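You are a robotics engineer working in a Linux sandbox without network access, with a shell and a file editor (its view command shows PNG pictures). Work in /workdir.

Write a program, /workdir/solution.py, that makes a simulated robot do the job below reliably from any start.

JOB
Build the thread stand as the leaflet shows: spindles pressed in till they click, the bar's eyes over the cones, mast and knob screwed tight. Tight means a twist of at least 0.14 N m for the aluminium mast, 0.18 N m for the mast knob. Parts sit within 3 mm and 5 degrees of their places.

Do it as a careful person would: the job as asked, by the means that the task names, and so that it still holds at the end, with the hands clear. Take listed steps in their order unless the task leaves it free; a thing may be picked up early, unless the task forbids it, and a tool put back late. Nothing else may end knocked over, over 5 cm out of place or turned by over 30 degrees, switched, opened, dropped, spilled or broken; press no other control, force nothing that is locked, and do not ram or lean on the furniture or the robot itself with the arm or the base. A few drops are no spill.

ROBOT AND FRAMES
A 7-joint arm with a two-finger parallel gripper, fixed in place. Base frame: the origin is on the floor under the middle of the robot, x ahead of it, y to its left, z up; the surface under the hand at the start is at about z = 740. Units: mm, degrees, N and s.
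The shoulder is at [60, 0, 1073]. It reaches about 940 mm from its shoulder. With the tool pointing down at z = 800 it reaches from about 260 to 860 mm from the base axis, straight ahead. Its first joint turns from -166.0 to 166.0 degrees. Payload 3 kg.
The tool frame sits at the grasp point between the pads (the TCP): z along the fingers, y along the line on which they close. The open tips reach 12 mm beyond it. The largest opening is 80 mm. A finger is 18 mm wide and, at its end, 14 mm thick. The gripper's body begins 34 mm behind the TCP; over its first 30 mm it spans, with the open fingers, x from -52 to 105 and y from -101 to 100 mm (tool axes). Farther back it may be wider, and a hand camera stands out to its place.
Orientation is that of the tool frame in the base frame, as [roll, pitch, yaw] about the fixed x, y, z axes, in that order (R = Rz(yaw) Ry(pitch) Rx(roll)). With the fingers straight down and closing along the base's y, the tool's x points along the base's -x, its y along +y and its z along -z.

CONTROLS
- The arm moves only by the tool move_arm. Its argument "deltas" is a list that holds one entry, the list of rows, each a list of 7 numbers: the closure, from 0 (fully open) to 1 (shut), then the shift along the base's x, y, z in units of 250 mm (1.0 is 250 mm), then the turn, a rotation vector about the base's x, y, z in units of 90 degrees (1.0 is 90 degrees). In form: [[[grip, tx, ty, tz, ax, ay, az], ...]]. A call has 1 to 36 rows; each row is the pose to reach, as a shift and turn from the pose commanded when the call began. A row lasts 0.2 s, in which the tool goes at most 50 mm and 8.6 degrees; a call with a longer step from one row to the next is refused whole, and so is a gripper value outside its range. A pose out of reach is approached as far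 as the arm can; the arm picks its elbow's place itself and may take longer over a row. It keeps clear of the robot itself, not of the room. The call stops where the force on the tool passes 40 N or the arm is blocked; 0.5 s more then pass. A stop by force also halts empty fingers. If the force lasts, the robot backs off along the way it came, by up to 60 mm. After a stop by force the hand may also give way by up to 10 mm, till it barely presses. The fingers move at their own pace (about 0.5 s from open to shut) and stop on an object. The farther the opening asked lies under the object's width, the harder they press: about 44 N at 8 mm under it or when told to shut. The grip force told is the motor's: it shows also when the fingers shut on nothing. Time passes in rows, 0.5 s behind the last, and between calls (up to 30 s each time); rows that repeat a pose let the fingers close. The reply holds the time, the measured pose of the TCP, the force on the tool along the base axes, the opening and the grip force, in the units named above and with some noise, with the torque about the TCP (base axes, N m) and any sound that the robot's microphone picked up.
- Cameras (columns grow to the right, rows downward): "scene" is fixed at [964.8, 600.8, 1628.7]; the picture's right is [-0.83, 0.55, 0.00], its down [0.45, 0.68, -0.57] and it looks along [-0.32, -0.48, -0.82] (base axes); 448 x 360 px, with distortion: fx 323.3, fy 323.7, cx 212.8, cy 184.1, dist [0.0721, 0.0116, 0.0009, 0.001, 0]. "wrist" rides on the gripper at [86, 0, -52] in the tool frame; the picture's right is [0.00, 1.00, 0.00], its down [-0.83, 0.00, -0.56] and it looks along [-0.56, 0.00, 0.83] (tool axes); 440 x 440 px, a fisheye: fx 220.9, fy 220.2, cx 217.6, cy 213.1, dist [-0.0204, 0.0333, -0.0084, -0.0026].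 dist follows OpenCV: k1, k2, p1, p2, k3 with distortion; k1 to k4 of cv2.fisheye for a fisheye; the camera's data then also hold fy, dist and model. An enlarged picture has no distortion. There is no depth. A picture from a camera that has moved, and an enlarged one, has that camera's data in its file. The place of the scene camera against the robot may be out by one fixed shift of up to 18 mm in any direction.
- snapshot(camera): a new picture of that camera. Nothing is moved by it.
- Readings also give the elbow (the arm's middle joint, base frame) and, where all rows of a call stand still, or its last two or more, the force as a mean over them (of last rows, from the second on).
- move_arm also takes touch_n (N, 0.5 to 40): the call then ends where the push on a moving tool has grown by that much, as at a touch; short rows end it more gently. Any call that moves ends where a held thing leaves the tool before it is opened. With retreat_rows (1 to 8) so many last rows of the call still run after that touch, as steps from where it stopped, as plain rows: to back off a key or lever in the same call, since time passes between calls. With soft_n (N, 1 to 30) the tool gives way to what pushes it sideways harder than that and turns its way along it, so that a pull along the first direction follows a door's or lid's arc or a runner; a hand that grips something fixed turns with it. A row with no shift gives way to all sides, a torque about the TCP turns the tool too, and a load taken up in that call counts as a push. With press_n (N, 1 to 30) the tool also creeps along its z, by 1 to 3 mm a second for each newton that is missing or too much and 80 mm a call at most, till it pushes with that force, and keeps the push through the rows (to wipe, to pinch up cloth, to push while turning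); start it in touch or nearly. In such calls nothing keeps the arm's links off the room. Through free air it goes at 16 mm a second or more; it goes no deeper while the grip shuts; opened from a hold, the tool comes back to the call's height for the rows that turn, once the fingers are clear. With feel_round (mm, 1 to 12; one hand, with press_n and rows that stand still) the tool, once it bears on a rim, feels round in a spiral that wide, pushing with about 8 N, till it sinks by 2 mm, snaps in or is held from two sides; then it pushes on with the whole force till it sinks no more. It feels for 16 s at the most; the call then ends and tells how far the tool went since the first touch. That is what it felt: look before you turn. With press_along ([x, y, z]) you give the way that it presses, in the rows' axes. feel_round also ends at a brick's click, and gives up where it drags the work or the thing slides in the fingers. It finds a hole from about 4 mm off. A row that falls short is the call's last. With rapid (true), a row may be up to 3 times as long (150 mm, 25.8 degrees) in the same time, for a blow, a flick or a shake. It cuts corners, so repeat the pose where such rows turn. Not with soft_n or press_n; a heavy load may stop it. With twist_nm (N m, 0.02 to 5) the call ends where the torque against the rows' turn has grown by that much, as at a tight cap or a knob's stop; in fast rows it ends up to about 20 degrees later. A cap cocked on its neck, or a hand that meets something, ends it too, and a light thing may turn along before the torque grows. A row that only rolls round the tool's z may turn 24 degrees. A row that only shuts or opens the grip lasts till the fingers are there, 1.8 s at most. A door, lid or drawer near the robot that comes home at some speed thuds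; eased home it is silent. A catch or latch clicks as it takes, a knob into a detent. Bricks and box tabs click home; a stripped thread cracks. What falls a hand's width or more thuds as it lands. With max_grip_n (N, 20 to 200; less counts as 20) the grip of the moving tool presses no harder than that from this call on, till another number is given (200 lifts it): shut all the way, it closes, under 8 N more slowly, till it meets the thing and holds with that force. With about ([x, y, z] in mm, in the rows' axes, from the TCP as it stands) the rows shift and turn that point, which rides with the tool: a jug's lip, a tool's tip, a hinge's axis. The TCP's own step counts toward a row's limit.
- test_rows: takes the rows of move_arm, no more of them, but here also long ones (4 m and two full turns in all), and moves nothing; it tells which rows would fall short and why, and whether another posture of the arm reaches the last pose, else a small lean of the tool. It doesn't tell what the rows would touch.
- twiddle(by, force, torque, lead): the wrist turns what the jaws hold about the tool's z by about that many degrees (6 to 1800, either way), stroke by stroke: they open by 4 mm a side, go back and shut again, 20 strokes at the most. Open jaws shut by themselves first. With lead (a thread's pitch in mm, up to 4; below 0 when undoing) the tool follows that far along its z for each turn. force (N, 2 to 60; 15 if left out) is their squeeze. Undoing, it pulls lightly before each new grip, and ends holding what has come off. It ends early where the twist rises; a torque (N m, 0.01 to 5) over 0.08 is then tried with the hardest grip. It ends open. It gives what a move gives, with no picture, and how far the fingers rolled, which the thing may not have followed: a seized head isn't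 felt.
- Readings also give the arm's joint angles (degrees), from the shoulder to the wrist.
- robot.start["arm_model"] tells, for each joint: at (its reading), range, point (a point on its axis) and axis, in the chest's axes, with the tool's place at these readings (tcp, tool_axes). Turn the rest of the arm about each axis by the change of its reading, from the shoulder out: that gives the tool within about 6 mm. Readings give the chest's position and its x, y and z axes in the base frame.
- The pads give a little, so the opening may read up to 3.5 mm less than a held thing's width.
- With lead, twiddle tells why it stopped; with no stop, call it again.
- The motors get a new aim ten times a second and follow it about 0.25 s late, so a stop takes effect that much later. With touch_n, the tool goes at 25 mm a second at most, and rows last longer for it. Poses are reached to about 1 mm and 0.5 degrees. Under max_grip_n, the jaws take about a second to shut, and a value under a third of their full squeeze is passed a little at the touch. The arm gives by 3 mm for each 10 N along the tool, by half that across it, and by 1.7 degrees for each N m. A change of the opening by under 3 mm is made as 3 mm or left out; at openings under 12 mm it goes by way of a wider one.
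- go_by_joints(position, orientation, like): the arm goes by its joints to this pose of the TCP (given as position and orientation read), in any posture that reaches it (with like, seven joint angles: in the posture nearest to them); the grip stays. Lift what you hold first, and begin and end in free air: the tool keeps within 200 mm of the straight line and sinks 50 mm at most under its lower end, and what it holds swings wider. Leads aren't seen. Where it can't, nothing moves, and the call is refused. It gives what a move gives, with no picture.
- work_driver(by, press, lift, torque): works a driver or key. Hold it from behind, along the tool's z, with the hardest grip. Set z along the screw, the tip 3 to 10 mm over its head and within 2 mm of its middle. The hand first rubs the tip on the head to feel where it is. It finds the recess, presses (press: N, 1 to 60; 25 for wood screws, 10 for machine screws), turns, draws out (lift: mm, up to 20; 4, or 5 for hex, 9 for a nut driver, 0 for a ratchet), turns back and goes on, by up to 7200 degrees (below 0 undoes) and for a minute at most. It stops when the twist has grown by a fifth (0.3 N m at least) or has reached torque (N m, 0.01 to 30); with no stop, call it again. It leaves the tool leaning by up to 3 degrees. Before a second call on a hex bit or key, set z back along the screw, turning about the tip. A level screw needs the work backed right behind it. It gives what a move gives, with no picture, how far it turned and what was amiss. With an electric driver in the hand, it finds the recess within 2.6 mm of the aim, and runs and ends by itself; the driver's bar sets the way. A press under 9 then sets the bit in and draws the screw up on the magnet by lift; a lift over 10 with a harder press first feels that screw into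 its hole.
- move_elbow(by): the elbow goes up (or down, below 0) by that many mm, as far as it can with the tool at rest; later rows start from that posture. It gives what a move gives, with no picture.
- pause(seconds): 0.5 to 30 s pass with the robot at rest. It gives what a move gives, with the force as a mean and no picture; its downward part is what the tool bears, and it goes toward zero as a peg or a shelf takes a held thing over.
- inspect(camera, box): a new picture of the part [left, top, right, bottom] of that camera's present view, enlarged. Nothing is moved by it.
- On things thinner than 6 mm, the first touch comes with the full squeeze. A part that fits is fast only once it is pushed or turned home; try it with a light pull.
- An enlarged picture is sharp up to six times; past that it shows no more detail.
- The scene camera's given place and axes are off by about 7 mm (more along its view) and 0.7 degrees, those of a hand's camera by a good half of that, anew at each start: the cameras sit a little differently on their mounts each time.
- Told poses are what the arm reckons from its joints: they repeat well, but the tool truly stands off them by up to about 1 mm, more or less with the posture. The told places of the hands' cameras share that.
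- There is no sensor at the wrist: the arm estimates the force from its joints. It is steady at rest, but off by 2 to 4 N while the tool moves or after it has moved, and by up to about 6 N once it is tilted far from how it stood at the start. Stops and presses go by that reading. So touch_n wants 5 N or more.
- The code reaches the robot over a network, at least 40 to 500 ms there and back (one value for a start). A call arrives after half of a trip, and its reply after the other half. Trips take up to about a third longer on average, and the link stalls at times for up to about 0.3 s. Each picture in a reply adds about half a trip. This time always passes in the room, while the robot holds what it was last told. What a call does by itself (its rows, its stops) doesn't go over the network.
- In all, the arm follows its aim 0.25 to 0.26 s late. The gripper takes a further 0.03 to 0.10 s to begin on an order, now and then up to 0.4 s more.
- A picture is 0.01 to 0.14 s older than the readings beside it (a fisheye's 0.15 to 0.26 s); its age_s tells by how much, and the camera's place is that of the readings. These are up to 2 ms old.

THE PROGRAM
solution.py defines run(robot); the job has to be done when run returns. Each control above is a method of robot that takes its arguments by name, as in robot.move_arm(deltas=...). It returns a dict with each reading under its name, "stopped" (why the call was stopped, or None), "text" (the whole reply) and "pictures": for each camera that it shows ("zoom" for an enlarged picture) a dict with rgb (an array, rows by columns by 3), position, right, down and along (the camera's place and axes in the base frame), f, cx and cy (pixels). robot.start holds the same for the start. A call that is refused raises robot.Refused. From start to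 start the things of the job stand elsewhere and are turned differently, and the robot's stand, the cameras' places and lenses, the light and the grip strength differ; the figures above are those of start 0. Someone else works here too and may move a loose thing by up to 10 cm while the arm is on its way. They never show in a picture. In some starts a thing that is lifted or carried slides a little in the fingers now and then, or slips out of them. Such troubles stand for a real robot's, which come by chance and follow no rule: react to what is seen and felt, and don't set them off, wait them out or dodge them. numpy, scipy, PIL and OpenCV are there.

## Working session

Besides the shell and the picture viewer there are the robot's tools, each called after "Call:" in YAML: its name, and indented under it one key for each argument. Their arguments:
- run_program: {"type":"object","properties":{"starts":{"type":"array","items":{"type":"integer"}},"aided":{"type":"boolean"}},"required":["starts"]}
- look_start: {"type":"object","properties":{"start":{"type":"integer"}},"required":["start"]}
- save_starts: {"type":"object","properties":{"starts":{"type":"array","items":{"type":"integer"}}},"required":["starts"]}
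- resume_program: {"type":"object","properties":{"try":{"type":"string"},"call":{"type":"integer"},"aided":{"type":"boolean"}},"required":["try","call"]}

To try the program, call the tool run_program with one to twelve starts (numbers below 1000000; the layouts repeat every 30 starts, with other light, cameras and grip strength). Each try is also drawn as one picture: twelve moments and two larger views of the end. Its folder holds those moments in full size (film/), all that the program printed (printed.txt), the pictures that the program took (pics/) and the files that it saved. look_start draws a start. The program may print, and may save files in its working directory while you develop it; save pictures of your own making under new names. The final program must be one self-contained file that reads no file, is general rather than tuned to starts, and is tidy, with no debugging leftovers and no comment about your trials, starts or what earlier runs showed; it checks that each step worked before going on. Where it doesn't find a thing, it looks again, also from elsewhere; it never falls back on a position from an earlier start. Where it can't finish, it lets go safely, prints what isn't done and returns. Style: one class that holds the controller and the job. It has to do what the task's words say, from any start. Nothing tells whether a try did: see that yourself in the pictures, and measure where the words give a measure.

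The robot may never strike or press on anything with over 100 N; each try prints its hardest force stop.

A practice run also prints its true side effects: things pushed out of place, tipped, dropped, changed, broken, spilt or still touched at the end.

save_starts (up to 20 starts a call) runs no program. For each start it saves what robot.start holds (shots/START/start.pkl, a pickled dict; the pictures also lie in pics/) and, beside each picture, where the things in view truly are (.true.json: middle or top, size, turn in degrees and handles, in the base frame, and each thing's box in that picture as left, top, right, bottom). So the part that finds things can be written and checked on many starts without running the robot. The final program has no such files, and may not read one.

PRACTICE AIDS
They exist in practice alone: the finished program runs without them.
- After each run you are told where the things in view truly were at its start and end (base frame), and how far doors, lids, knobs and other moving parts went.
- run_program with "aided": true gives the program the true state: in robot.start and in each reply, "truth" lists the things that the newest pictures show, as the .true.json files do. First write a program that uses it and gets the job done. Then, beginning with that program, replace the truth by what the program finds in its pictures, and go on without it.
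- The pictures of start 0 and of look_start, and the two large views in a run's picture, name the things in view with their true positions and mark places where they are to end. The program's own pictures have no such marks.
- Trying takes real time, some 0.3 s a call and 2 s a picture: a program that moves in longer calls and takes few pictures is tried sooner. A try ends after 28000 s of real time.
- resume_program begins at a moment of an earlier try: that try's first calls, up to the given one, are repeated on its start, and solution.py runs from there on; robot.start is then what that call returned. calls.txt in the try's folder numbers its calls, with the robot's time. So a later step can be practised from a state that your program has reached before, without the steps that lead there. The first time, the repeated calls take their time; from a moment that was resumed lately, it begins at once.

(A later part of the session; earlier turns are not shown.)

```bash
cd /workdir && cat src/e_find.py src/f_plan.py
```

```text
    # ------------------------------------------------------------------ finding things

    def centre(self, name):
        return apply(self.things[name], [self.middle(name)])[0]

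    def picture_of(self, name):
        return self.close_up(self.centre(name), 1.15 * np.ptp(self.bounds(kind_of(name)), axis=0).max() + 35)

    def overview(self, bearing, radius=640.0):
        """A wide picture, looking straight down."""
        axes = tool_axes(bearing, 34.0)
        self.travel(pose(yawed(bearing) @ (radius, 0, TABLE + 450) - axes @ CAMERA_AT, axes))
        return self.close_up(yawed(bearing) @ (radius + 60, 0, TABLE), 640)

    def find(self, name, views):
        """Looks for a thing in these views: first at its last place, then everywhere."""
        if name in self.things:
            slack = FREE_SLACK if name in SEATS else FLAT_SLACK
            where = self.climb(name, self.things[name][None], views, slack)[0]
            if self.score(name, where[None], views, 2.0)[0] > FOUND + 0.1:
                self.things[name] = where
                return True
        where, score = self.search(name, views)
        if score > FOUND:
            self.things[name] = where
        return score > FOUND

    def find_work(self):
        """Finds the leaflet and the foot, beginning where the scene camera is aimed."""
        scene = self.lenses['scene']
        aim = scene['eye'] + scene['axes'][2] * (TABLE - scene['eye'][2]) / scene['axes'][2, 2]
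        for aside in (0, 30, -30, 60, -60):
            views = [self.overview(bearing_of(aim) + aside), self.snapshot()]
            self.find('leaflet', views)
            if self.find('foot', views):
                self.things.pop('leaflet', None)
                return views[1]
        raise Setback('the foot is not found')

    def find_boards(self, views):
        """Finds the two boards. The rack is the one, and lies the way round, that shows its parts."""
        boards = [self.things.pop(name) for name in [n for n in ('tray', 'other tray') if self.find(n, views)]]
        ways = [(i, board @ pose(axes=yawed(flip))) for i, board in enumerate(boards) for flip in (0.0, 180.0)]
        scores = [sum(self.score(name, (rack @ pose(place))[None], views, 4.0)[0] for name, place in ON_RACK.items())
                  for _, rack in ways]
        if max(scores, default=0) > FOUND:
            index, self.things['rack'] = ways[np.argmax(scores)]
            self.things.update({name: self.things['rack'] @ pose(place) for name, place in ON_RACK.items()})
            del boards[index]
        self.things.update(zip(('tray', 'other tray'), boards))

    def survey(self):
        """Looks down on the work from several sides and finds all that is not yet built."""
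        views = [] if 'foot' in self.things else [self.find_work()]
        bearing = bearing_of(self.centre('foot'))
        for stations in (((23, 640), (0, 640), (-23, 640)), ((-40, 560), (-12, 740), (12, 740), (40, 560))):
            views += [self.overview(bearing + aside, radius) for aside, radius in stations]
            found = [self.find('leaflet', views)]
            self.overviews = [view for view in views if not view['model']]
            if 'rack' not in self.things:
                self.find_boards(self.overviews)
            found += [self.find(name, self.overviews) for name in ('foot', *SEATS) if name not in (*self.built, self.held)
                      and not (kind_of(name) in ('spindle', 'mast') and name in self.things)]
            if all(found):
                break
        if 'leaflet' not in self.things or 'mast' not in self.things and not self.calibrated:
            raise Setback('the tall things are not found')
        self.floor = TABLE
        self.move_built()

    def calibrate(self):
        """Looks at the foot from all round, which gives both its place and how the hand camera is mounted."""
        views, seen_at = [], []
        for _ in range(8):
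            self.go_to_view(self.centre('foot'), 'foot', views, tilts=(-15, 0, 34), yaw_apart=80)
            view = self.close_up(self.centre('foot'), 210)
            where = self.climb('foot', self.things['foot'][None], [view], 1.5 * FLAT_SLACK, blur=5.0, tries=200)[0]
            where = self.fit('foot', where, [view], FLAT_SLACK)
            if self.score('foot', where[None], [view])[0] < FOUND:
                break
            views.append(view)
            seen_at.append(where)
            if len(views) == 5:
                where = self.fit('foot', where, views, FLAT_SLACK, seen_at=seen_at)
                where = self.fit('foot', where, views + self.overviews, FLAT_SLACK, seen_at=[where] * 5 + [
                    self.climb('foot', where[None], [view], FLAT_SLACK)[0] for view in self.overviews])
                if min(self.score('foot', where[None], [view])[0] for view in views) < FOUND:
                    break
                self.things['foot'], self.calibrated = where, True
                for name in self.things.keys() - {'foot', *ON_RACK}:
                    slack = FREE_SLACK if name in SEATS else FLAT_SLACK
                    self.things[name] = self.climb(name, self.things[name][None], self.overviews, slack)[0]
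                return
        self.camera_error = np.zeros(6)
        raise Setback('the foot does not show where it was')

    def move_built(self):
        self.things.update({name: self.seat(name) for name in self.built})

    def refine(self, name, views):
        """Fits a thing's pose to close views. Tells whether each of them shows it there."""
        last, slack = self.things[name], FREE_SLACK if name in SEATS else FLAT_SLACK
        starts = np.array([last, last @ pose(2 * self.middle(name), np.diag([1.0, -1, -1]))][:1 + (name == 'knob')])
        fits = [self.fit(name, self.climb(name, np.repeat(starts, 3, axis=0), views, slack, blur=2.5)[0], views, slack)]
        for where in (fits[0], last):
            if angle_between(where[:3, 2], UP) < 12:
                where = self.nudged(name, where, np.r_[0, 0, 0, swing(where[:3, 2], UP)])
                fits.append(self.fit(name, where, views, slack * (1, 1, 1, 0, 0, 1)))
        scores = np.array([[self.score(name, where[None], [view])[0] for view in views] for where in fits])
        best = np.argmax(scores.mean(axis=1) + 0.05 * (np.arange(len(fits)) > 0))
        self.fit_scores = scores
        if scores[best].min() < FOUND:
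            return False
        self.things[name] = fits[best]
        self.move_built()
        return True

    def measure(self, name):
        """Looks at a thing from two sides. Gives the views, or None if it is not at its last place."""
        views = []
        for _ in range(2):
            self.go_to_view(self.centre(name), name, views, 215 + self.middle(name)[2] * 0.8)
            views.append(self.picture_of(name))
            if not self.refine(name, views):
                return None
        return views

    def locate(self, name):
        """Measures a thing, and searches for it if it has been moved."""
        for _ in range(3):
            views = self.measure(name) if name in self.things else None
            if views:
                return views
            if name != 'foot':
                self.things.pop(name, None)
            self.survey()
        raise Setback(f'the {name} is not found')

    # ------------------------------------------------------------------ choosing grips

    def seat(self, name):
        return self.things['foot'] @ pose(SEATS[name])

    def world_at(self, name):
        """The things as they will stand when a part's turn has come."""
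        earlier = itertools.takewhile(lambda other: other != name, SEATS)
        return {**self.things, **{other: self.seat(other) for other in earlier}}

    def best_tool(self, name, where, in_hand, rise, things):
        """The best tool pose for holding a part at a pose, to be reached straight down from `rise` mm higher.

        Gives its merit and the pose, or None.
        """
        yaws = np.arange(0, 360, 5.0 if kind_of(name) in TURNED else 180.0)
        tools = where @ pose(axes=yawed(yaws)) @ np.linalg.inv(in_hand)
        tools = tools[tools[:, 2, 2] < 0.05]
        opening, merit = self.opening_for(name, in_hand), np.zeros(len(tools))
        things = {**things, name: where}
        for height in (0, 6, *np.linspace(0, rise, 2 + int(rise / 30))[1:]):
            if not len(tools):
                return None
            raised = shifted(tools, UP * height)
            joints, room = self.postures(raised) if height in (0, rise) else (None, np.full(len(tools), 20))
            gap = self.clearance(raised, joints, opening, things=things, cap=10.0)
            merit = merit + (gap + np.minimum(room, 20) / 4) * (1 if height in (0, 6) else 1 / (1 + int(rise / 30)))
            if height == 0:
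                merit -= np.abs(joints[:, 6] - self.joints[6]) / 120
            good = (gap > (1.2 if height == 0 else 2.5)) & (room > 5)
            tools, merit = tools[good], merit[good]
        return (merit.max(), tools[merit.argmax()]) if len(tools) else None

    def grips(self, name, where, things):
        """The ways to pick a part up, the straight ones first, as (merit, tool pose, the part in the hand)."""
        points = HANDLING[kind_of(name)].points
        for tilt, (rank, (x, z)), side in itertools.product(GRIP_TILTS, enumerate(points), (1.0, -1.0)):
            if (tilt or side > 0) and abs(tilt - angle_between(where[:3, 2], UP)) < 70:
                in_hand = np.linalg.inv(pose((x, 0, z), tool_axes(0.0, side * tilt)))
                best = self.best_tool(name, where, in_hand, 2 * HOVER, things)
                if best:
                    yield best[0] - 2 * rank - tilt / 6 - 6 * (tilt > 0), best[1], in_hand

    def seat_tool(self, name, in_hand, things):
        """The best tool pose for taking a part down to its seat, with its merit."""
        handling = HANDLING[kind_of(name)]
        rise = handling.entry - handling.low + HOVER
        return self.best_tool(name, shifted(self.seat(name), UP * handling.low), in_hand, rise, things)

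    def direct_grip(self, name, where, things):
        """The best grip that serves both to pick a part up and to seat it, or None."""
        options = []
        for merit, tool, in_hand in self.grips(name, where, things):
            at_seat = self.seat_tool(name, in_hand, things)
            if at_seat:
                options.append((merit + at_seat[0], tool, in_hand))
                if len(options) >= 8 or options[-1][0] > 72:
                    break
        return max(options, key=lambda option: option[0], default=None)

    def free_poses(self, name):
        """Poses at which a part could be put down, clear of all else: upright and near ones first."""
        kind, things = kind_of(name), self.world_at(name)
        grid = np.array(list(itertools.product(np.arange(-800, 800, 25.0), repeat=2)))
        places = np.c_[grid, np.full(len(grid), TABLE)][np.abs(np.hypot(*grid.T) - 630) < 150]
        places = places[self.colour_share(self.overviews, places, list(COLOURS).index('mat'), 35.0) > 0.8]
        if 'tray' in things:
            places = np.vstack([places, apply(things['tray'], [(x, y, BOARD) for x in (-50, 0, 50) for y in (-35, 0, 35)])])
        room = np.full(len(places), 130.0)
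        for other, where in (*things.items(), *self.things.items()):
            if other not in (name, 'tray'):
                room = np.minimum(room, distance_to(kind_of(other), apply(np.linalg.inv(where), places + 10 * UP)))
        merit = room - 0.15 * np.linalg.norm(places - self.centre(name), axis=1)
        chosen = []
        for i in np.argsort(-merit):
            if len(chosen) < 8 and room[i] > 65 and all(np.linalg.norm(places[i] - other) > 60 for other in chosen):
                chosen.append(places[i])
        for tilt, height in RESTS[kind][kind in ('spindle', 'mast'):2]:
            for place in chosen:
                for yaw in (0,) if kind in TURNED and tilt == 0 else (180, 135, 225, 90, 270):
                    axes = yawed(bearing_of(place) + yaw) @ turn([0.0, tilt, 0])
                    yield pose(place + height * UP - axes @ self.middle(name), axes)

    def parking(self, name, in_hands):
        """A pose to put a part down at from where it can be seated, and which of these grips gets it there."""
        for where in self.free_poses(name):
            for index, in_hand in enumerate(in_hands):
                best = self.best_tool(name, where, in_hand, 2 * HOVER, self.things)
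                if best:
                    held, self.held = self.held, None
                    good = self.direct_grip(name, where, self.world_at(name))
                    self.held = held
                    if good:
                        return index, best[1]
                    break
        return None
```

```bash
cd /workdir && cat src/g_handle.py src/h_job.py src/z_run.py
```

```text
    # ------------------------------------------------------------------ handling parts

    def rise(self, height):
        self.follow(self.line(self.aim, shifted(self.aim, height * UP), step=15.0))

    def lift(self):
        """Lifts the gripped part out of where it is, unless it is fast or bears something else."""
        start, name = self.aim, self.held
        on_stand = np.hypot(*(self.things[name] - self.seat(name))[:2, 3]) < 12
        height = 2 * HOVER + on_stand * HANDLING[kind_of(name)].entry
        if self.slide(shifted(start, height * UP), step=5.0, touch_n=12) and self.holding():
            self.slide(start, step=2.0, touch_n=12)
            self.let_go()
            raise Setback(f'the {name} does not come loose')
        if not self.holding():
            raise Setback(f'the {name} has slipped out')

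    def holding(self):
        return self.held is not None and self.opening > 4

    def take(self, name, tool, in_hand, views=()):
        """Comes straight down on a part and grips it. With the views it was measured in, it looks once more."""
        self.set_opening(self.opening_for(name, in_hand))
        self.travel(shifted(tool, 2 * HOVER * UP))
        self.lift_elbow()
        if views:
            planned, before = tool, self.things[name]
            seen = self.refine(name, [*views, self.picture_of(name)])
            tool = self.things[name] @ np.linalg.inv(before) @ tool
            if not seen or not near(planned, tool, 4, 10):
                raise Setback(f'the {name} has been moved')
        self.slide(shifted(tool, 1.6 * HOVER * UP))
        self.slide(tool, step=5.0, touch_n=10)
        if not near(self.tool, tool, 2.5, 2):
            raise Setback(f'the fingers met something at the {name}')
        self.set_opening(0)
        if not -7 < self.opening - self.width_in(name, in_hand) < 4:
            raise Setback(f'the {name} is not in the fingers')
        miss = (np.linalg.inv(self.tool) @ tool)[:3, 3]
        self.held, self.in_hand = name, shifted(in_hand, miss * (1, 0, 1))

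    def let_go(self, height=2 * HOVER):
        name, self.held = self.held, None
        self.set_opening(self.opening_for(name, self.in_hand))
        self.rise(height)

    def held_pose(self, name, expected, views, swings=SWINGS):
        """Where a held part shows, and its score. It may have slid along the pads or turned between them."""
        pads = self.tool @ pose((0, 0, 3))
        expected = self.fit(name, expected, views, HELD_SLACK * (0, 2, 0, 2, 0, 0), pads)
        slides, swings = (grid.ravel() for grid in np.meshgrid(np.arange(-7.5, 26, 0.75), swings))
        by = np.outer(slides, np.r_[unit(pads[2, :3] * (-1, 0, -1)), 0, 0, 0]) + np.outer(swings, (0, 0, 0, 0, 1, 0))
        poses = self.nudged(name, expected, by, pads)
        doubt = DOUBT[0] * np.log1p(np.abs(slides)) + DOUBT[1] * np.log1p(np.abs(swings)) + DOUBT[2] * (swings != 0)
        support, outline = np.hstack([self.held_support(name, some, views, 0.7) for some in np.array_split(poses, 9)])
        outline = outline[swings == 0].max()
        results = []
        for best in {np.argmax(support / outline - doubt - (np.abs(swings) > limit)) for limit in (0, 5, 20, 90)}:
            where = self.fit(name, poses[best], views, HELD_SLACK, pads, 1.5)
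            results.append((where, self.held_support(name, where[None], views, 0.5)[0, 0] / outline - doubt[best]))
        return max(results, key=lambda result: result[1])

    def check_hold(self):
        """Looks at the held part, and takes note if it has shifted in the fingers."""
        name, expected = self.held, self.tool @ self.in_hand
        if not self.holding():
            raise Setback(f'the {name} has slipped out')
        views = [self.close_up(self.tool[:3, 3], 80)]
        if np.ptp(self.bounds(kind_of(name)), axis=0).max() > 60:
            views.append(self.close_up(apply(expected, [(0, 0, 10)])[0], 220 if name == 'bar' else 90))
        where, score = self.held_pose(name, expected, views)
        self.hold_scores = score, np.linalg.inv(self.tool) @ where @ np.linalg.inv(self.in_hand)
        if score < 0.6 * FOUND:
            raise Setback(f'the {name} does not show in the hand')
        if not near(where, expected, 1.3, 2):
            self.in_hand = np.linalg.inv(self.tool) @ where

    def check_foot(self):
        """Sees whether the foot stands where it did, if enough of it shows from here."""
        view = self.close_up(self.centre('foot'), 230)
        shown = self.edge_matches('foot', self.things['foot'], view, 1.0)
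        if shown and len(shown[0]) > 0.3 * len(flat_look('foot')[0]) and not self.refine('foot', [view]):
            self.locate('foot')

    def bring(self, name):
        """Carries the held part over its seat. Gives the tool's pose for taking it down there."""
        handling = HANDLING[kind_of(name)]
        for _ in range(4):
            best = self.seat_tool(name, self.in_hand, self.things)
            if best is None:
                self.put_aside()
                raise Setback(f'the {name} needs another grip')
            on_foot = np.linalg.inv(self.things['foot']) @ best[1] @ self.in_hand
            hover = shifted(best[1], (handling.entry - handling.low + HOVER) * UP)
            self.travel(hover)
            self.lift_elbow()
            self.check_foot()
            self.check_hold()
            goal = self.things['foot'] @ on_foot @ np.linalg.inv(self.in_hand)
            if near(goal, best[1], 4, 4) and near(self.tool, hover, 3, 3):
                return goal
        raise Setback(f'the {name} does not keep still in the hand')

    def lower(self, name, goal):
        """Takes the held part down into its fit; where it lands on the rim, it tries round about."""
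        handling = HANDLING[kind_of(name)]
        depth = handling.entry - handling.low
        asides = [np.zeros(3), *ring(0, 0, 0, handling.play, 6)[:, :3], *ring(0, 0, 0, 1.9 * handling.play, 9)[:, :3]]
        self.heard = ''

        def height():
            return self.tool[2, 3] - goal[2, 3] + handling.low
        for aside in asides:
            above = shifted(goal, aside + (depth + 6) * UP)
            self.follow(self.line(self.aim, above, step=15.0))
            self.slide(shifted(goal, aside - 4 * UP), step=2.0 if depth < 20 else 3.5, touch_n=10)
            if kind_of(name) == 'spindle' and height() > handling.inside and self.holding():
                self.call('move_arm', deltas=[[[self.closure] + [0.0] * 6] * 4], press_n=14, feel_round=4,
                          press_along=[0, 0, -1])
            if not self.holding():
                raise Setback(f'the {name} has slipped out')
            beside = name in THREADS and height() < handling.low - 2.5
            if height() < handling.inside and not beside:
                return
            self.rise(max(0, above[2, 3] - self.aim[2, 3]))
            if beside:
                break
        raise Setback(f'the {name} does not go into its place')

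    def grip_in_line(self, name):
        """Has a part that stands in its fit in the fingers, with the tool in line with it."""
        if self.held:
            if angle_between(self.tool[:3, 2], -UP) < 2.5 and np.hypot(*(self.tool - self.seat(name))[:2, 3]) < 3:
                return
            self.let_go()
        self.things[name] = shifted(self.seat(name), (self.things[name] - self.seat(name))[2, 3] * UP)
        for x, z in HANDLING[kind_of(name)].points:
            in_hand = np.linalg.inv(pose((x, 0, z), tool_axes(0.0)))
            best = self.best_tool(name, self.things[name], in_hand, 2 * HOVER, self.things)
            if best:
                return self.take(name, best[1], in_hand)
        raise Setback(f'the {name} cannot be taken from above')

    def press_home(self, name):
        """Pushes the held spindle down till it clicks."""
        def clicked():
            return 'snap' in self.heard or 'click' in self.heard
        for force in (29, 36):
            if not clicked():
                self.slide(shifted(self.aim, -force * UP), step=2.0, touch_n=force)
        self.let_go()
        if not clicked():
            raise Setback(f'the {name} has not clicked')

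    def screw_tight(self, name):
        """Turns the held part down its thread till the twist is reached."""
        torque, pitch = THREADS[name]
        lowest = self.tool[2, 3] - HANDLING[name].low - 3
        self.held, stopped = None, ''
        for _ in range(5):
            if 'twist' not in stopped and self.tool[2, 3] > lowest:
                stopped = self.call('twiddle', by=1800, force=20, torque=torque, lead=pitch)['stopped'] or ''
        self.set_opening(self.opening_for(name, self.in_hand))
        self.rise(2 * HOVER)
        if 'twist' not in stopped:
            raise Setback(f'the {name} has not come tight')

    def put_aside(self):
        """Puts the held part down at a free place, from where it can be taken and seated."""
        parking = self.parking(self.held, [self.in_hand])
        if parking is None:
            raise Setback(f'there is no place for the {self.held}')
        self.put_down(parking[1])

    def put_down(self, tool):
        where = tool @ self.in_hand
        self.travel(shifted(tool, HOVER * UP))
        self.check_hold()
        tool = where @ np.linalg.inv(self.in_hand)
        self.follow(self.line(self.aim, shifted(tool, 12 * UP), step=15.0))
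        self.slide(shifted(tool, -3 * UP), step=2.0, touch_n=8)
        self.let_go()

    def set_aside(self, name, views):
        """Moves a part to a better place, if it can be picked up. Tells whether it did."""
        grips = sorted(self.grips(name, self.things[name], self.things), key=lambda grip: -grip[0])
        parking = self.parking(name, [in_hand for _, _, in_hand in grips[:8]])
        if parking is None:
            return False
        self.take(name, *grips[parking[0]][1:], views)
        self.lift()
        self.put_down(parking[1])
        return True

    def choose_grip(self, name, views):
        """A grip that will seat the part at its turn, and the views in which it was last measured.

        Where there is none, the part is moved first, or else what is in the way.
        """
        for _ in range(4):
            grip = self.direct_grip(name, self.things[name], self.world_at(name))
            if grip:
                return *grip[1:], views
            if not self.set_aside(name, views):
                others = [other for other in SEATS if other in self.things and other not in (name, *self.built)
                          and kind_of(other) not in ('spindle', 'mast')]
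                others.sort(key=lambda other: np.linalg.norm(self.centre(other) - self.centre(name)))
                if not any(self.set_aside(other, self.locate(other)) for other in others[:2]):
                    break
            views = self.locate(name)
        raise Setback(f'the {name} cannot be gripped')

    # ------------------------------------------------------------------ the job

    def off_seat(self, name):
        """How far a part is seen from its seat, in mm and degrees, or None if it is not seen there."""
        built, self.built = self.built, [other for other in self.built if other != name]
        self.things[name] = seat = self.seat(name)
        try:
            if not self.measure(name):
                return None
        finally:
            self.built = built
        miss = np.linalg.inv(seat) @ self.things[name]
        angle = angle_between(miss[:3, 2], UP)
        if name == 'bar':
            angle = max(angle, abs((bearing_of(miss[:3, 0]) + 90) % 180 - 90))
        return np.linalg.norm(apply(miss, [self.middle(name)]) - self.middle(name)), angle

    def entered(self, name):
        """Whether a part that has to be pressed or screwed home already stands in its fit."""
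        miss = np.linalg.inv(self.seat(name)) @ self.things[name]
        return (np.hypot(*miss[:2, 3]) < 6 and angle_between(miss[:3, 2], UP) < 10
                and -4 < miss[2, 3] < HANDLING[kind_of(name)].entry and (name in THREADS or 'spindle' in name))

    def mount(self, name):
        """One step of the leaflet."""
        kind = kind_of(name)
        if self.held != name:
            views = self.locate(name)
            if not self.entered(name):
                self.take(name, *self.choose_grip(name, views))
                self.lift()
        if self.held:
            self.lower(name, self.bring(name))
        if kind == 'spindle':
            self.grip_in_line(name)
            return self.press_home(name)
        if name in THREADS:
            self.grip_in_line(name)
            self.screw_tight(name)
        else:
            self.let_go(HANDLING[kind].entry - HANDLING[kind].low + HOVER)
        miss = self.off_seat(name)
        if miss is None or miss[0] > 2.8 or miss[1] > 3.5:
            raise Setback(f'the {name} does not sit in its place')

    def prepare(self):
        self.survey()
        self.calibrate()

    def make_ready(self, name):
        """Moves a part now if the half-built stand would leave no way to take it to its seat."""
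        if self.held:
            self.put_aside()
        if name in self.things and not self.direct_grip(name, self.things[name], self.world_at(name)):
            self.choose_grip(name, self.locate(name))

    def recover(self):
        """Gets the hand free after a setback. A part that is still held stays in it."""
        if self.held and not self.holding():
            del self.things[self.held]
            self.held = None
        if not self.held and self.opening < 60:
            self.set_opening(self.opening + 10)
        if self.clearance(self.tool[None], load=self.load_points())[0] < 15 and self.floor == TABLE:
            self.slide(shifted(self.aim, 2 * HOVER * UP), step=5.0, touch_n=20)

    def attempt(self, step, *arguments, tries=5):
        """Runs a step, and again after each setback. Tells whether it worked."""
        for _ in range(tries):
            try:
                step(*arguments)
                return True
            except (Setback, self.robot.Refused) as setback:
                print(f'Setback: {setback}.')
                self.recover()
        return False

    def finish(self):
        if self.held:
            self.put_aside()
        self.overview(bearing_of(self.centre('foot')))

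    def run(self):
        if self.attempt(self.prepare):
            for name in SEATS:
                self.attempt(self.make_ready, name, tries=2)
            for name in SEATS:
                if not self.attempt(self.mount, name):
                    break
                self.built.append(name)
                self.move_built()
            self.attempt(self.finish, tries=2)
        left = [name for name in SEATS if name not in self.built]
        print('Not done: ' + ', '.join(left) + '.' if left else 'The thread stand is built.')


def run(robot):
    ThreadStandBuilder(robot).run()
```

```bash
cd /workdir && cat exp/dev.py exp/job.py && cat tmp/ed.py tmp/sum.sh tmp/t6.py tmp/t8.py && ls runs | tail -20
```

```text
import pickle, time
from PIL import Image
np.set_printoptions(precision=2, suppress=True, linewidth=170)
class Dev(ThreadStandBuilder):
    verbose = True
    n = 0
    def call(self, control, **a):
        r = super().call(control, **a)
        self.n += 1
        if self.verbose and 'position' in r:
            known = ('clock', 'position', 'orientation', 'force', 'wrist_torque', 'gripper_width', 'finger_force', 'joint angles', 'elbow', 'chest', 'mean force', 'joints allow')
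            extra = [l for l in r['text'].splitlines() if not l.startswith(known)]
            print(f"  #{self.n} {control} { {k: v for k, v in a.items() if k != 'deltas'} or ''} p{r['position']} d{np.round(np.array(r['position']) - self.aim[:3, 3] - (250 * np.array(a['deltas'][0][-1][1:4]) if 'deltas' in a and not r['stopped'] and 'press_n' not in a else 0), 1)} F{r.get('mean force', r['force'])} T{r['wrist_torque']} w{r['gripper_width']} g{r['finger_force']}", *extra)
        return r
    def truth(self):
        return self.call('snapshot', camera='scene')['truth']
    def shot(self, name, P=None, size=100, camera='wrist'):
        if P is None:
            pic = self.call('snapshot', camera=camera)['pictures'][camera]
        else:
            c = self.robot.start['pictures'][camera]
            if camera == 'wrist':
                l = (np.array(P) - self.tool[:3, 3]) @ self.tool[:3, :3] - CAMERA_AT
                v = np.array([l[1], l @ [-0.8265, 0, -0.5629], l @ CAMERA_ALONG]); r = np.hypot(v[0], v[1]) + 1e-9
                uv = v[:2] / r * np.arctan2(r, v[2])
            else:
                l = np.array(P) - c['position']; v = np.array([l @ c['right'], l @ c['down'], l @ c['along']]); uv = v[:2] / v[2]
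            u = uv * c['f'] + (c['cx'], c['cy']); h = size / 2 / np.linalg.norm(v) * c['f']
            H, W = c['rgb'].shape[:2]
            pic = self.call('inspect', camera=camera, box=[int(max(0, u[0] - h)), int(max(0, u[1] - h)), int(min(W, u[0] + h)), int(min(H, u[1] + h))])['pictures']['zoom']
        d = dict(pic); d['tool'] = self.tool; d['w'] = self.opening
        pickle.dump(d, open(name + '.pkl', 'wb')); Image.fromarray(pic['rgb']).save(name + '.png')
NAMES={'oblong iron foot':'foot','red thread cone':'red cone','blue thread cone':'blue cone','thread guide bar':'bar','aluminium mast':'mast','mast knob':'knob','thread stand leaflet':'leaflet','mast board':'rack','cone board':'tray','wooden spindle':'spindle','cone holder':'holder'}
def truth_poses(tr):
    out={}
    for t in tr:
        n=NAMES.get(t['name'])
        if not n: continue
        R=yawed(float(t['yaw'])); c=np.array(t['centre']); h=t['size'][2]
        if n in('spindle','holder'):
            if any(k.endswith(n) and np.linalg.norm(apply(v,[[0,0,h/2]])[0]-c)<8 for k,v in out.items()): continue
            n=('second ' if 'first '+n in out else 'first ')+n
        out[n]=pose(c-R@[0,96.5 if n=='leaflet' else 0,h/2],R)
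    return out


class Job(Dev):
    true = {}
    raw = []
    saved = []
    def call(self, control, **a):
        r = super().call(control, **a)
        if 'truth' in r and r.get('pictures'):
            self.raw = r['truth']
        if 'position' not in r and self.verbose:
            print(f'  #{self.n} {control}')
        return r
    def err(self, name):
        if name not in self.things: return 'unknown'
        c = self.centre(name); k = kind_of(name)
        cands = [t for t in self.raw if kind_of(NAMES.get(t['name'], '?')) == k and (k != 'cone' or NAMES[t['name']] == name)]
        s = f'at {c} tilt {angle_between(self.things[name][:3, 2], UP):.1f} yaw {bearing_of(self.things[name][:3, 0]):.1f}'
        if not cands: return s
        t = min(cands, key=lambda t: np.linalg.norm(c - t['centre']))
        return s + f" err {c - t['centre']} true yaw {t['yaw']}"
    def say(self, *a):
        print(f"[{self.reading['clock']:.0f}s cpu {time.process_time():.0f}]", *a)
    def refine(self, name, views):
        ok = super().refine(name, views)
        self.say('refine', name, ok, [round(float(self.score(name, self.things[name][None], [v])[0]), 2) for v in views], self.err(name))
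        self.keep('refine', name, views)
        return ok
    def keep(self, what, name, views):
        self.saved.append(dict(what=what, name=name, n=self.n, things=dict(self.things), error=self.camera_error.copy(), truth=self.raw, held=self.held, in_hand=self.in_hand, tool=self.tool, joints=self.joints, built=list(self.built),
                               views=[{k: (v if k != 'maps' else {}) for k, v in view.items()} for view in views]))
    def close_up(self, *a, **k):
        self.last = super().close_up(*a, **k)
        self.recent.append(self.last)
        return self.last
    recent = []
    def check_hold(self):
        before = self.in_hand.copy(); self.recent = []
        try:
            super().check_hold()
        finally:
            d = self.in_hand @ np.linalg.inv(before)
            self.things[self.held] = self.tool @ self.in_hand
            self.say('check_hold', self.held, 'shift', d[:3, 3], 'turn', turn_vector(d[:3, :3]), 'score', round(float(self.score(self.held, self.things[self.held][None], [self.last], 0.3)[0]), 2), self.err(self.held))
            if hasattr(self, 'hold_scores'):
                sc, a = self.hold_scores
                print('       seen %.2f' % sc, a[:3, 3], turn_vector(a[:3, :3]))
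            self.keep('hold', self.held, self.recent); self.saved[-1]['before'] = before; self.recent = []
    def survey(self):
        super().survey()
        for n in self.things: self.say('survey', n, self.err(n) if n not in ('leaflet',) else self.things[n][:3, 3])
        self.keep('survey', None, self.overviews)
    def calibrate(self):
        super().calibrate()
        self.say('calibrated', self.camera_error, self.err('foot'))
        self.keep('calibrated', None, [])
    def take(self, name, tool, in_hand, views=()):
        g = np.linalg.inv(in_hand)
        self.say('take', name, 'point', g[:3, 3], 'tilt', round(float(angle_between(g[:3, 2], -UP)), 1), 'tool', tool[:3, 3], 'lean', self.split(tool))
        super().take(name, tool, in_hand, views)
    def mount(self, name):
        self.say('MOUNT', name)
        super().mount(name)
    def make_ready(self, name):
        self.say('make_ready', name)
        super().make_ready(name)
    def lower(self, name, goal):
        self.say('lower', name, goal[:3, 3], self.split(goal), 'foot', self.err('foot'))
        super().lower(name, goal)
    def off_seat(self, name):
        r = super().off_seat(name)
        self.say('off_seat', name, r)
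        return r
    def put_down(self, tool):
        self.say('put_down', self.held, (tool @ self.in_hand)[:3, 3])
        super().put_down(tool)


def run(robot):
    job = Job(robot)
    try:
        job.run()
    finally:
        job.say('END')
        pickle.dump(dict(saved=job.saved, start={k: v for k, v in robot.start.items()}), open('log.pkl', 'wb'))
def sub(f, a, b):
    f='/workdir/'+f
    s=open(f).read(); assert s.count(a)==1,(f,a,s.count(a)); open(f,'w').write(s.replace(a,b))
def method(f, name, text):
    """replace (or with text='' delete) a method"""
    import re
    f='/workdir/'+f
    s=open(f).read()
    m=re.search(r'(    @\w+\n)?    def %s\(.*?(?=\n\n    (?:@|def |# ---)|\n*\Z)'%name, s, re.S)
    assert m,(f,name)
    text=text.strip('\n')
    s=s[:m.start()]+text+s[m.end():] if text else s[:m.start()]+s[m.end()+2:]
    open(f,'w').write(s)
#!/bin/bash
# summary of a run's log
for d in "$@"; do echo "== $d"; grep -E "Setback|MOUNT|check_hold|take |put_down|off_seat|False|Not done|is built|END|calibrated|Error" $d/printed.txt | sed -e 's/np.float64//g; s/array//g; s/  */ /g; s/ cpu / c/' | cut -c1-${W:-170}; done
from off import *
import os
cal=pickle.load(open('cal.pkl','rb'))
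for s in [int(a) for a in sys.argv[1:]] or STARTS:
    b,D=load(s); V=D['survey'][1::2]; T=D['T']; b.camera_error=cal[s][0]; b.floor=TABLE; b.overviews=V
    if os.path.exists(f'w{s}.pkl'): b.things=pickle.load(open(f'w{s}.pkl','rb'))
    else:
        b.find('leaflet',V+[D['first'][0]]); b.find('foot',V); b.find_boards(V)
        for n in SEATS:
            if kind_of(n) not in('spindle','mast'): b.find(n,V)
        print(s,{n:(round(float(np.linalg.norm(b.centre(n)-min((t['centre'] for k,t in T.items() if kind_of(k)==kind_of(n)),key=lambda c:np.linalg.norm(b.centre(n)-c),default=0)))),round(float(angle_between(b.things[n][:3,2],UP)))) for n in b.things})
        for n in SEATS:
            if n=='knob' and b.things[n][2,2]<0: b.things[n]=b.things[n]@pose([0,0,16],np.diag([1.,-1,-1]))
            w=b.things[n]
            if angle_between(w[:3,2],UP)<(25 if n=='knob' and T[n]['tilt']==0 else 6):
                w=b.nudged(n,w,np.r_[0,0,0,swing(w[:3,2],UP)]); w[2,3]=T[n]['foot_top_z'][0] if n=='knob' else min((740,748,756),key=lambda z:abs(z-w[2,3])); b.things[n]=w
        pickle.dump(b.things,open(f'w{s}.pkl','wb'))
    line=f'{s:2d}'; t0=time.time()
    for n in SEATS:
        g=b.direct_grip(n,b.things[n],b.world_at(n))
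        if g:
            G=np.linalg.inv(g[2]); line+=f" |{n[:3]}{kind_of(n)[0]} {g[0]:.0f} x{G[0,3]:.0f}h{G[2,3]:.0f} t{angle_between(G[:3,2],-UP):.0f}"
        else:
            grips=sorted(b.grips(n,b.things[n],b.things),key=lambda g:-g[0]); p=b.parking(n,[g[2] for g in grips[:8]])
            line+=f" |{n} NONE grips{len(grips)} park{p and (p[0],(p[1]@grips[p[0]][2])[:3,2:].T.round(1).tolist())}"
    print(line,round(time.time()-t0),flush=True)
from off import *
import cProfile,pstats
cal=pickle.load(open('cal.pkl','rb'))
def world(s):
    b,D=load(s); b.camera_error=cal[s][0]; b.floor=TABLE; b.overviews=D['survey'][1::2]; b.things=pickle.load(open(f'w{s}.pkl','rb')); return b
def desc(g):
    G=np.linalg.inv(g[2]); return f"{g[0]:.0f} x{G[0,3]:.0f}h{G[2,3]:.0f} t{angle_between(G[:3,2],-UP):.0f} lean{angle_between(g[1][:3,2],-UP):.0f} camz{g[1][2,0]:.2f}"
if __name__=='__main__':
    b=world(6); print(b.joint_range, len(b.hand_skin), len(b.finger_skin))
    n='blue cone'; print(b.things[n].round(2), apply(np.linalg.inv(b.things['leaflet']),apply(b.things[n],[[0,0,0],[0,0,105]])))
    t=time.time(); G=list(b.grips(n,b.things[n],b.things)); print([desc(g) for g in G],time.time()-t)
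    P=list(b.free_poses(n)); print(len(P),[p[:3,3].round().tolist() for p in P[:8]])
    for p in P[8:18]: print(p[:3,2].round(2),[bool(b.best_tool(n,p,g[2],50,b.things)) for g in G])
    pr=cProfile.Profile(); pr.enable(); t=time.time(); g=b.direct_grip(n,P[8],b.world_at(n)); print(g and desc(g),time.time()-t); pr.disable(); pstats.Stats(pr).sort_stats('cumtime').print_stats(8)
    print('seat grips',[(tilt,side,z) for tilt in GRIP_TILTS for side in (1,-1) for x,z in HANDLING['cone'].points if b.seat_tool(n,np.linalg.inv(pose((x,0,z),tool_axes(0.,side*tilt*1.))),b.world_at(n))])
    w=b.things['bar']; print('bar',w[:3,3],bearing_of(w[:3,3]-(60,0,0)),bearing_of(w[:3,0]))
010_start1
010_start4
010_start7
011_start10
011_start12
011_start15
011_start18
011_start19
011_start3
011_start6
011_start8
011_start9
012_start0
013_start0
014_start7
014_start8
015_start0
015_start1
015_start2
015_start5
```

```bash
cd /workdir && cat tmp/off.py tmp/h3.py tmp/ls.py tmp/v6.py; cat exp/e3.py | head -40; ls shots shots/6; ls tmp
```

```text
import pickle,sys,glob,numpy as np,cv2,time
sys.path.insert(0,'/workdir'); sys.path.insert(0,'/workdir/tmp')
from core import *
import core
from show import tile
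from PIL import Image
np.set_printoptions(precision=2, suppress=True, linewidth=190)
NAMES={'oblong iron foot':'foot','red thread cone':'red cone','blue thread cone':'blue cone','thread guide bar':'bar','aluminium mast':'mast','mast knob':'knob','thread stand leaflet':'leaflet','mast board':'rack','cone board':'tray','wooden spindle':'spindle','cone holder':'holder'}
STARTS=[1,3,4,6,7,8,9,10,12,15,18,19]
def truths(tr):
    out={}
    for t in tr:
        n=NAMES.get(t['name'])
        if not n: continue
        c=np.array(t['centre'])
        if n in('spindle','holder'):
            if any(k.endswith(n) and np.linalg.norm(np.array(v['centre'])-c)<8 for k,v in out.items()): continue
            n=('second ' if 'first '+n in out else 'first ')+n
        out[n]=t
    return out
def tpose(n,t):
    R=yawed(float(t['yaw'])); return pose(np.array(t['centre'])-R@[0,96.5 if n=='leaflet' else 0,t['size'][2]/2],R)
class R:
    pass
def load(s):
    D=pickle.load(open(glob.glob(f'/workdir/runs/01[01]_start{s}/data.pkl')[0],'rb'))
    r=R(); r.start=dict(D['start'],pictures={}); b=ThreadStandBuilder(r); b.lenses=D['lenses']
    D['T']=truths(D['truth'])
    return b,D
def draw(b,view,items,scale=2):
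    im=cv2.resize(view['rgb'],None,fx=scale,fy=scale,interpolation=cv2.INTER_CUBIC); im=np.clip(im*(110/np.median(im)),0,255).astype(np.uint8)
    for n,P in items:
        pts,d,shown=(p[0] for p in b.outline(n,P[None],view)); px,_=b.project(view,pts); ok=b.open_pixels(view,n)[b.pixel_index(view,px)]&shown
        for i in np.flatnonzero(ok):
            c=tuple(int(round(v*16)) for v in (px[i]+.5)*scale-.5); cv2.circle(im,c,20 if i<len(d) else 28,(255,0,255) if i<len(d) else (0,255,255),-1,cv2.LINE_AA,4)
    return im
def loadlog(run):
    D=pickle.load(open(glob.glob(f'/workdir/runs/{run}*/log.pkl')[0],'rb'))
    r=R(); r.start=dict(D['start']); b=ThreadStandBuilder(r)
    return b,D['saved']
def restore(b,e):
    b.things=dict(e['things']); b.camera_error=e['error'].copy(); b.held=e['held']; b.in_hand=e['in_hand']; b.built=list(e['built']); b.floor=TABLE
    b.reading=dict(b.reading); b.reading['position']=e['tool'][:3,3]; b.reading['orientation']=Rotation.from_matrix(e['tool'][:3,:3]).as_euler('xyz',degrees=True); b.reading['joint angles']=e['joints']
    if e['views']: b.reading['gripper_width']=e['views'][-1]['opening']
from off import *
import itertools
H=pickle.load(open('/workdir/tmp/holds.pkl','rb')); b,_=loadlog('015_start2')
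BAD={('014_start7',13)}
CASES=[(0,0,0),(0,3.3,0),(0,12.4,0),(0,0,2.5),(0.7,0,-4),(0,4.5,7),(2,2,-16)]
def truth_pose(run,i,e):
    T=b.tool; w=T@e.get('before',e['in_hand'])
    if (run,i) in (('014_start7',6),('014_start7',15),('014_start7',57),('014_start8',64)): w=T@e['in_hand']
    if (run,i)==('015_start2',6): w=b.nudged(e['name'],w,np.array([1.1,0,0,0,3.6,0]),T)
    return w
def evaluate(kinds,verbose=False,cases=CASES,step=1):
    res={}
    for run,i,e in H[::step]:
        n=e['name']
        if kind_of(n) not in kinds or (run,i) in BAD or (run=='013' and kind_of(n) not in('knob','holder')): continue
        restore(b,e); T=b.tool; w=truth_pose(run,i,e); row=[]
        for x,z,a in cases:
            pr=b.nudged(n,w,-np.array([x,0,z,0,a,0],float),T@pose((0,0,3)))
            w2,sc=b.held_pose(n,pr,e['views']); d=(w2-w)[:3,3]@T[:3,:3]
            row.append((d[0],d[2],angle_between(w2[:3,2],w[:3,2]),sc))
        for v in e['views']: v['maps'].clear()
        res.setdefault(kind_of(n),[]).append(row)
        if verbose: print(f'{run:11s}{i:3d} {n:14s}',' '.join('%5.1f,%4.1f/%3.0f s%.2f|'%r for r in row),flush=True)
    for k,r in res.items():
        r=np.array(r); bad=(np.abs(r[...,0])>1.6)|(np.abs(r[...,1])>2)|(r[...,2]>3)
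        print(f'{k:8s} n={len(r)} bad per case',bad.sum(0),'median x',np.median(np.abs(r[...,0]),0).round(1),'min score',r[...,3].min().round(2),flush=True)
if __name__=='__main__':
    import os
    for kv in os.environ.get('SET','').split(): exec('core.'+kv)
    evaluate(sys.argv[1].split(','),len(sys.argv)>2)
from off import *
b,S=loadlog(sys.argv[1])
print([(i,e['what'],e['name'],len(e['views'])) for i,e in enumerate(S)][int(sys.argv[2]):int(sys.argv[3])])
from off import *
b,S=loadlog(sys.argv[1]); ims=[]
for i in map(int,sys.argv[2:]):
    e=S[i]; restore(b,e)
    for v in e['views']: ims.append(draw(b,v,[(e['name'],e['things'][e['name']])] if e['name'] else list(e['things'].items()),2))
Image.fromarray(tile(ims[:12],3,600)).save('/workdir/tmp/a.png')
ARM={'at': [52.11, -19.58, 0.82, 131.64, 0.31, 67.93, 52.78], 'range': [[-164.0, 164.0], [-99.0, 99.0], [-164.0, 164.0], [6.0, 174.0], [-164.0, 164.0], [-33.0, 179.0], [-209.0, 119.0]], 'point': [[60.0, 0.0, 0.0], [60.0, 0.0, 0.0], [-5.1, -83.6, 297.7], [41.7, -21.5, 325.4], [275.5, 286.8, 257.6], [275.5, 286.8, 257.6], [328.7, 356.9, 150.6]], 'axis': [[0.0, 0.0, 1.0], [-0.7892, 0.6142, 0.0], [-0.2059, -0.2645, 0.9422], [-0.7974, 0.6034, -0.0048], [0.5607, 0.7379, -0.3756], [-0.7962, 0.605, 0.0002], [0.0, 0.0003, -1.0]], 'slides': [False, False, False, False, False, False, False], 'tcp': [328.7, 356.9, 50.6], 'tool_axes': [[-1.0, 0.0002, 0.0], [0.0002, 1.0, 0.0003], [0.0, 0.0003, -1.0]]}
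def CAMS(r): return {c:r.snapshot(camera=c)['pictures'][c] for c in ('wrist','scene')}
def show(b,*k): print([(t['name'],t['centre'],t['yaw'],t['tilt']) for t in b.truth() if any(x in t['name'] for x in k)])
def drop(b,w,up):
    b.things[b.held]=b.tool@b.in_hand; b.held=None
    b.set_opening(w); b.slide(shifted(b.tool,UP*up))
def press(b,n=4,**k): return b.call('move_arm',deltas=[[[b.closure,0,0,0,0,0,0]]*n],**k)
def run(robot):
    robot.start.setdefault('arm_model',ARM); b=Dev(robot); b.robot.start['pictures']=CAMS(robot); world0(b); F=b.things['foot']
    b.things['mast']=shifted(F,UP*22)
    for n,sx,z in (('first spindle',-58,16),('second spindle',58,16),('first holder',-58,30),('second holder',58,30),('red cone',-58,33),('blue cone',58,33)): b.things[n]=F@pose([sx,0,z])
    G=pose(b.things['bar'][:3,3]+UP*11.5,tool_axes(272.4,-20.)); print(b.postures(G[None])); b.set_opening(44)
    b.travel(shifted(G,UP*60)); b.slide(G); b.settle_on(G); b.set_opening(0)
    b.held='bar'; b.in_hand=np.linalg.inv(b.tool)@b.things['bar']; b.slide(shifted(G,UP*40)); b.shot('b_b')
    G=shifted(F,UP*(22+174+4))@np.linalg.inv(b.in_hand); A=shifted(G,UP*22)
    b.travel(A); b.settle_on(A); b.shot('b_b2',A[:3,3]-UP*15,70)
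    b.slide(G,step=2,touch_n=6); show(b,'bar')
    drop(b,40,50); show(b,'bar'); b.shot('b_b3')
    pick(b,'knob',15,56,40); b.shot('k_k')
    G=best(b,F[:3,3]+UP*(22+192+15+8),44,[]); b.travel(G); b.settle_on(G)
    b.slide(shifted(G,-UP*25),step=2,touch_n=6); show(b,'knob','bar')
    press(b,press_n=8,feel_round=3); show(b,'knob','bar')
    for k in range(4):
        r=b.call('twiddle',by=1800,force=20,torque=0.25,lead=1.0); show(b,'knob','bar','mast','foot')
        if 'twist' in r['text']: break
    b.held=None; b.slide(shifted(b.tool,UP*70)); b.shot('end'); b.shot('end2',F[:3,3]+UP*100,330,'scene')
shots:
0
1
10
11
12
13
14
15
16
17
18
19
2
3
4
5
6
7
8
9

shots/6:
pics
start.pkl
a.png
a_bar.png
a_cone.png
a_holder.png
a_knob.png
a_mast.png
a_spindle.png
b.png
c.png
c1.py
cal.pkl
cal.py
col.py
cols.pkl
ed.py
grid.py
h1.py
h2.py
h3.py
h4.py
holds.pkl
ik.py
ls.py
o1
o2
off.py
p0.png
p1.png
p2.png
p3.png
p4.png
p5.png
prof.py
prof2.py
r1.py
s
show.py
sum.sh
t1.py
t2.py
t3.py
t4.py
t5.py
t6.py
t7.py
t8.py
v1.py
v2.py
v3.py
v4.py
v5.py
v6.py
v7.py
v8.py
v9.py
w1.pkl
w10.pkl
w12.pkl
w15.pkl
w18.pkl
w19.pkl
w3.pkl
w4.pkl
w6.pkl
w7.pkl
w8.pkl
w9.pkl
x.npy
```

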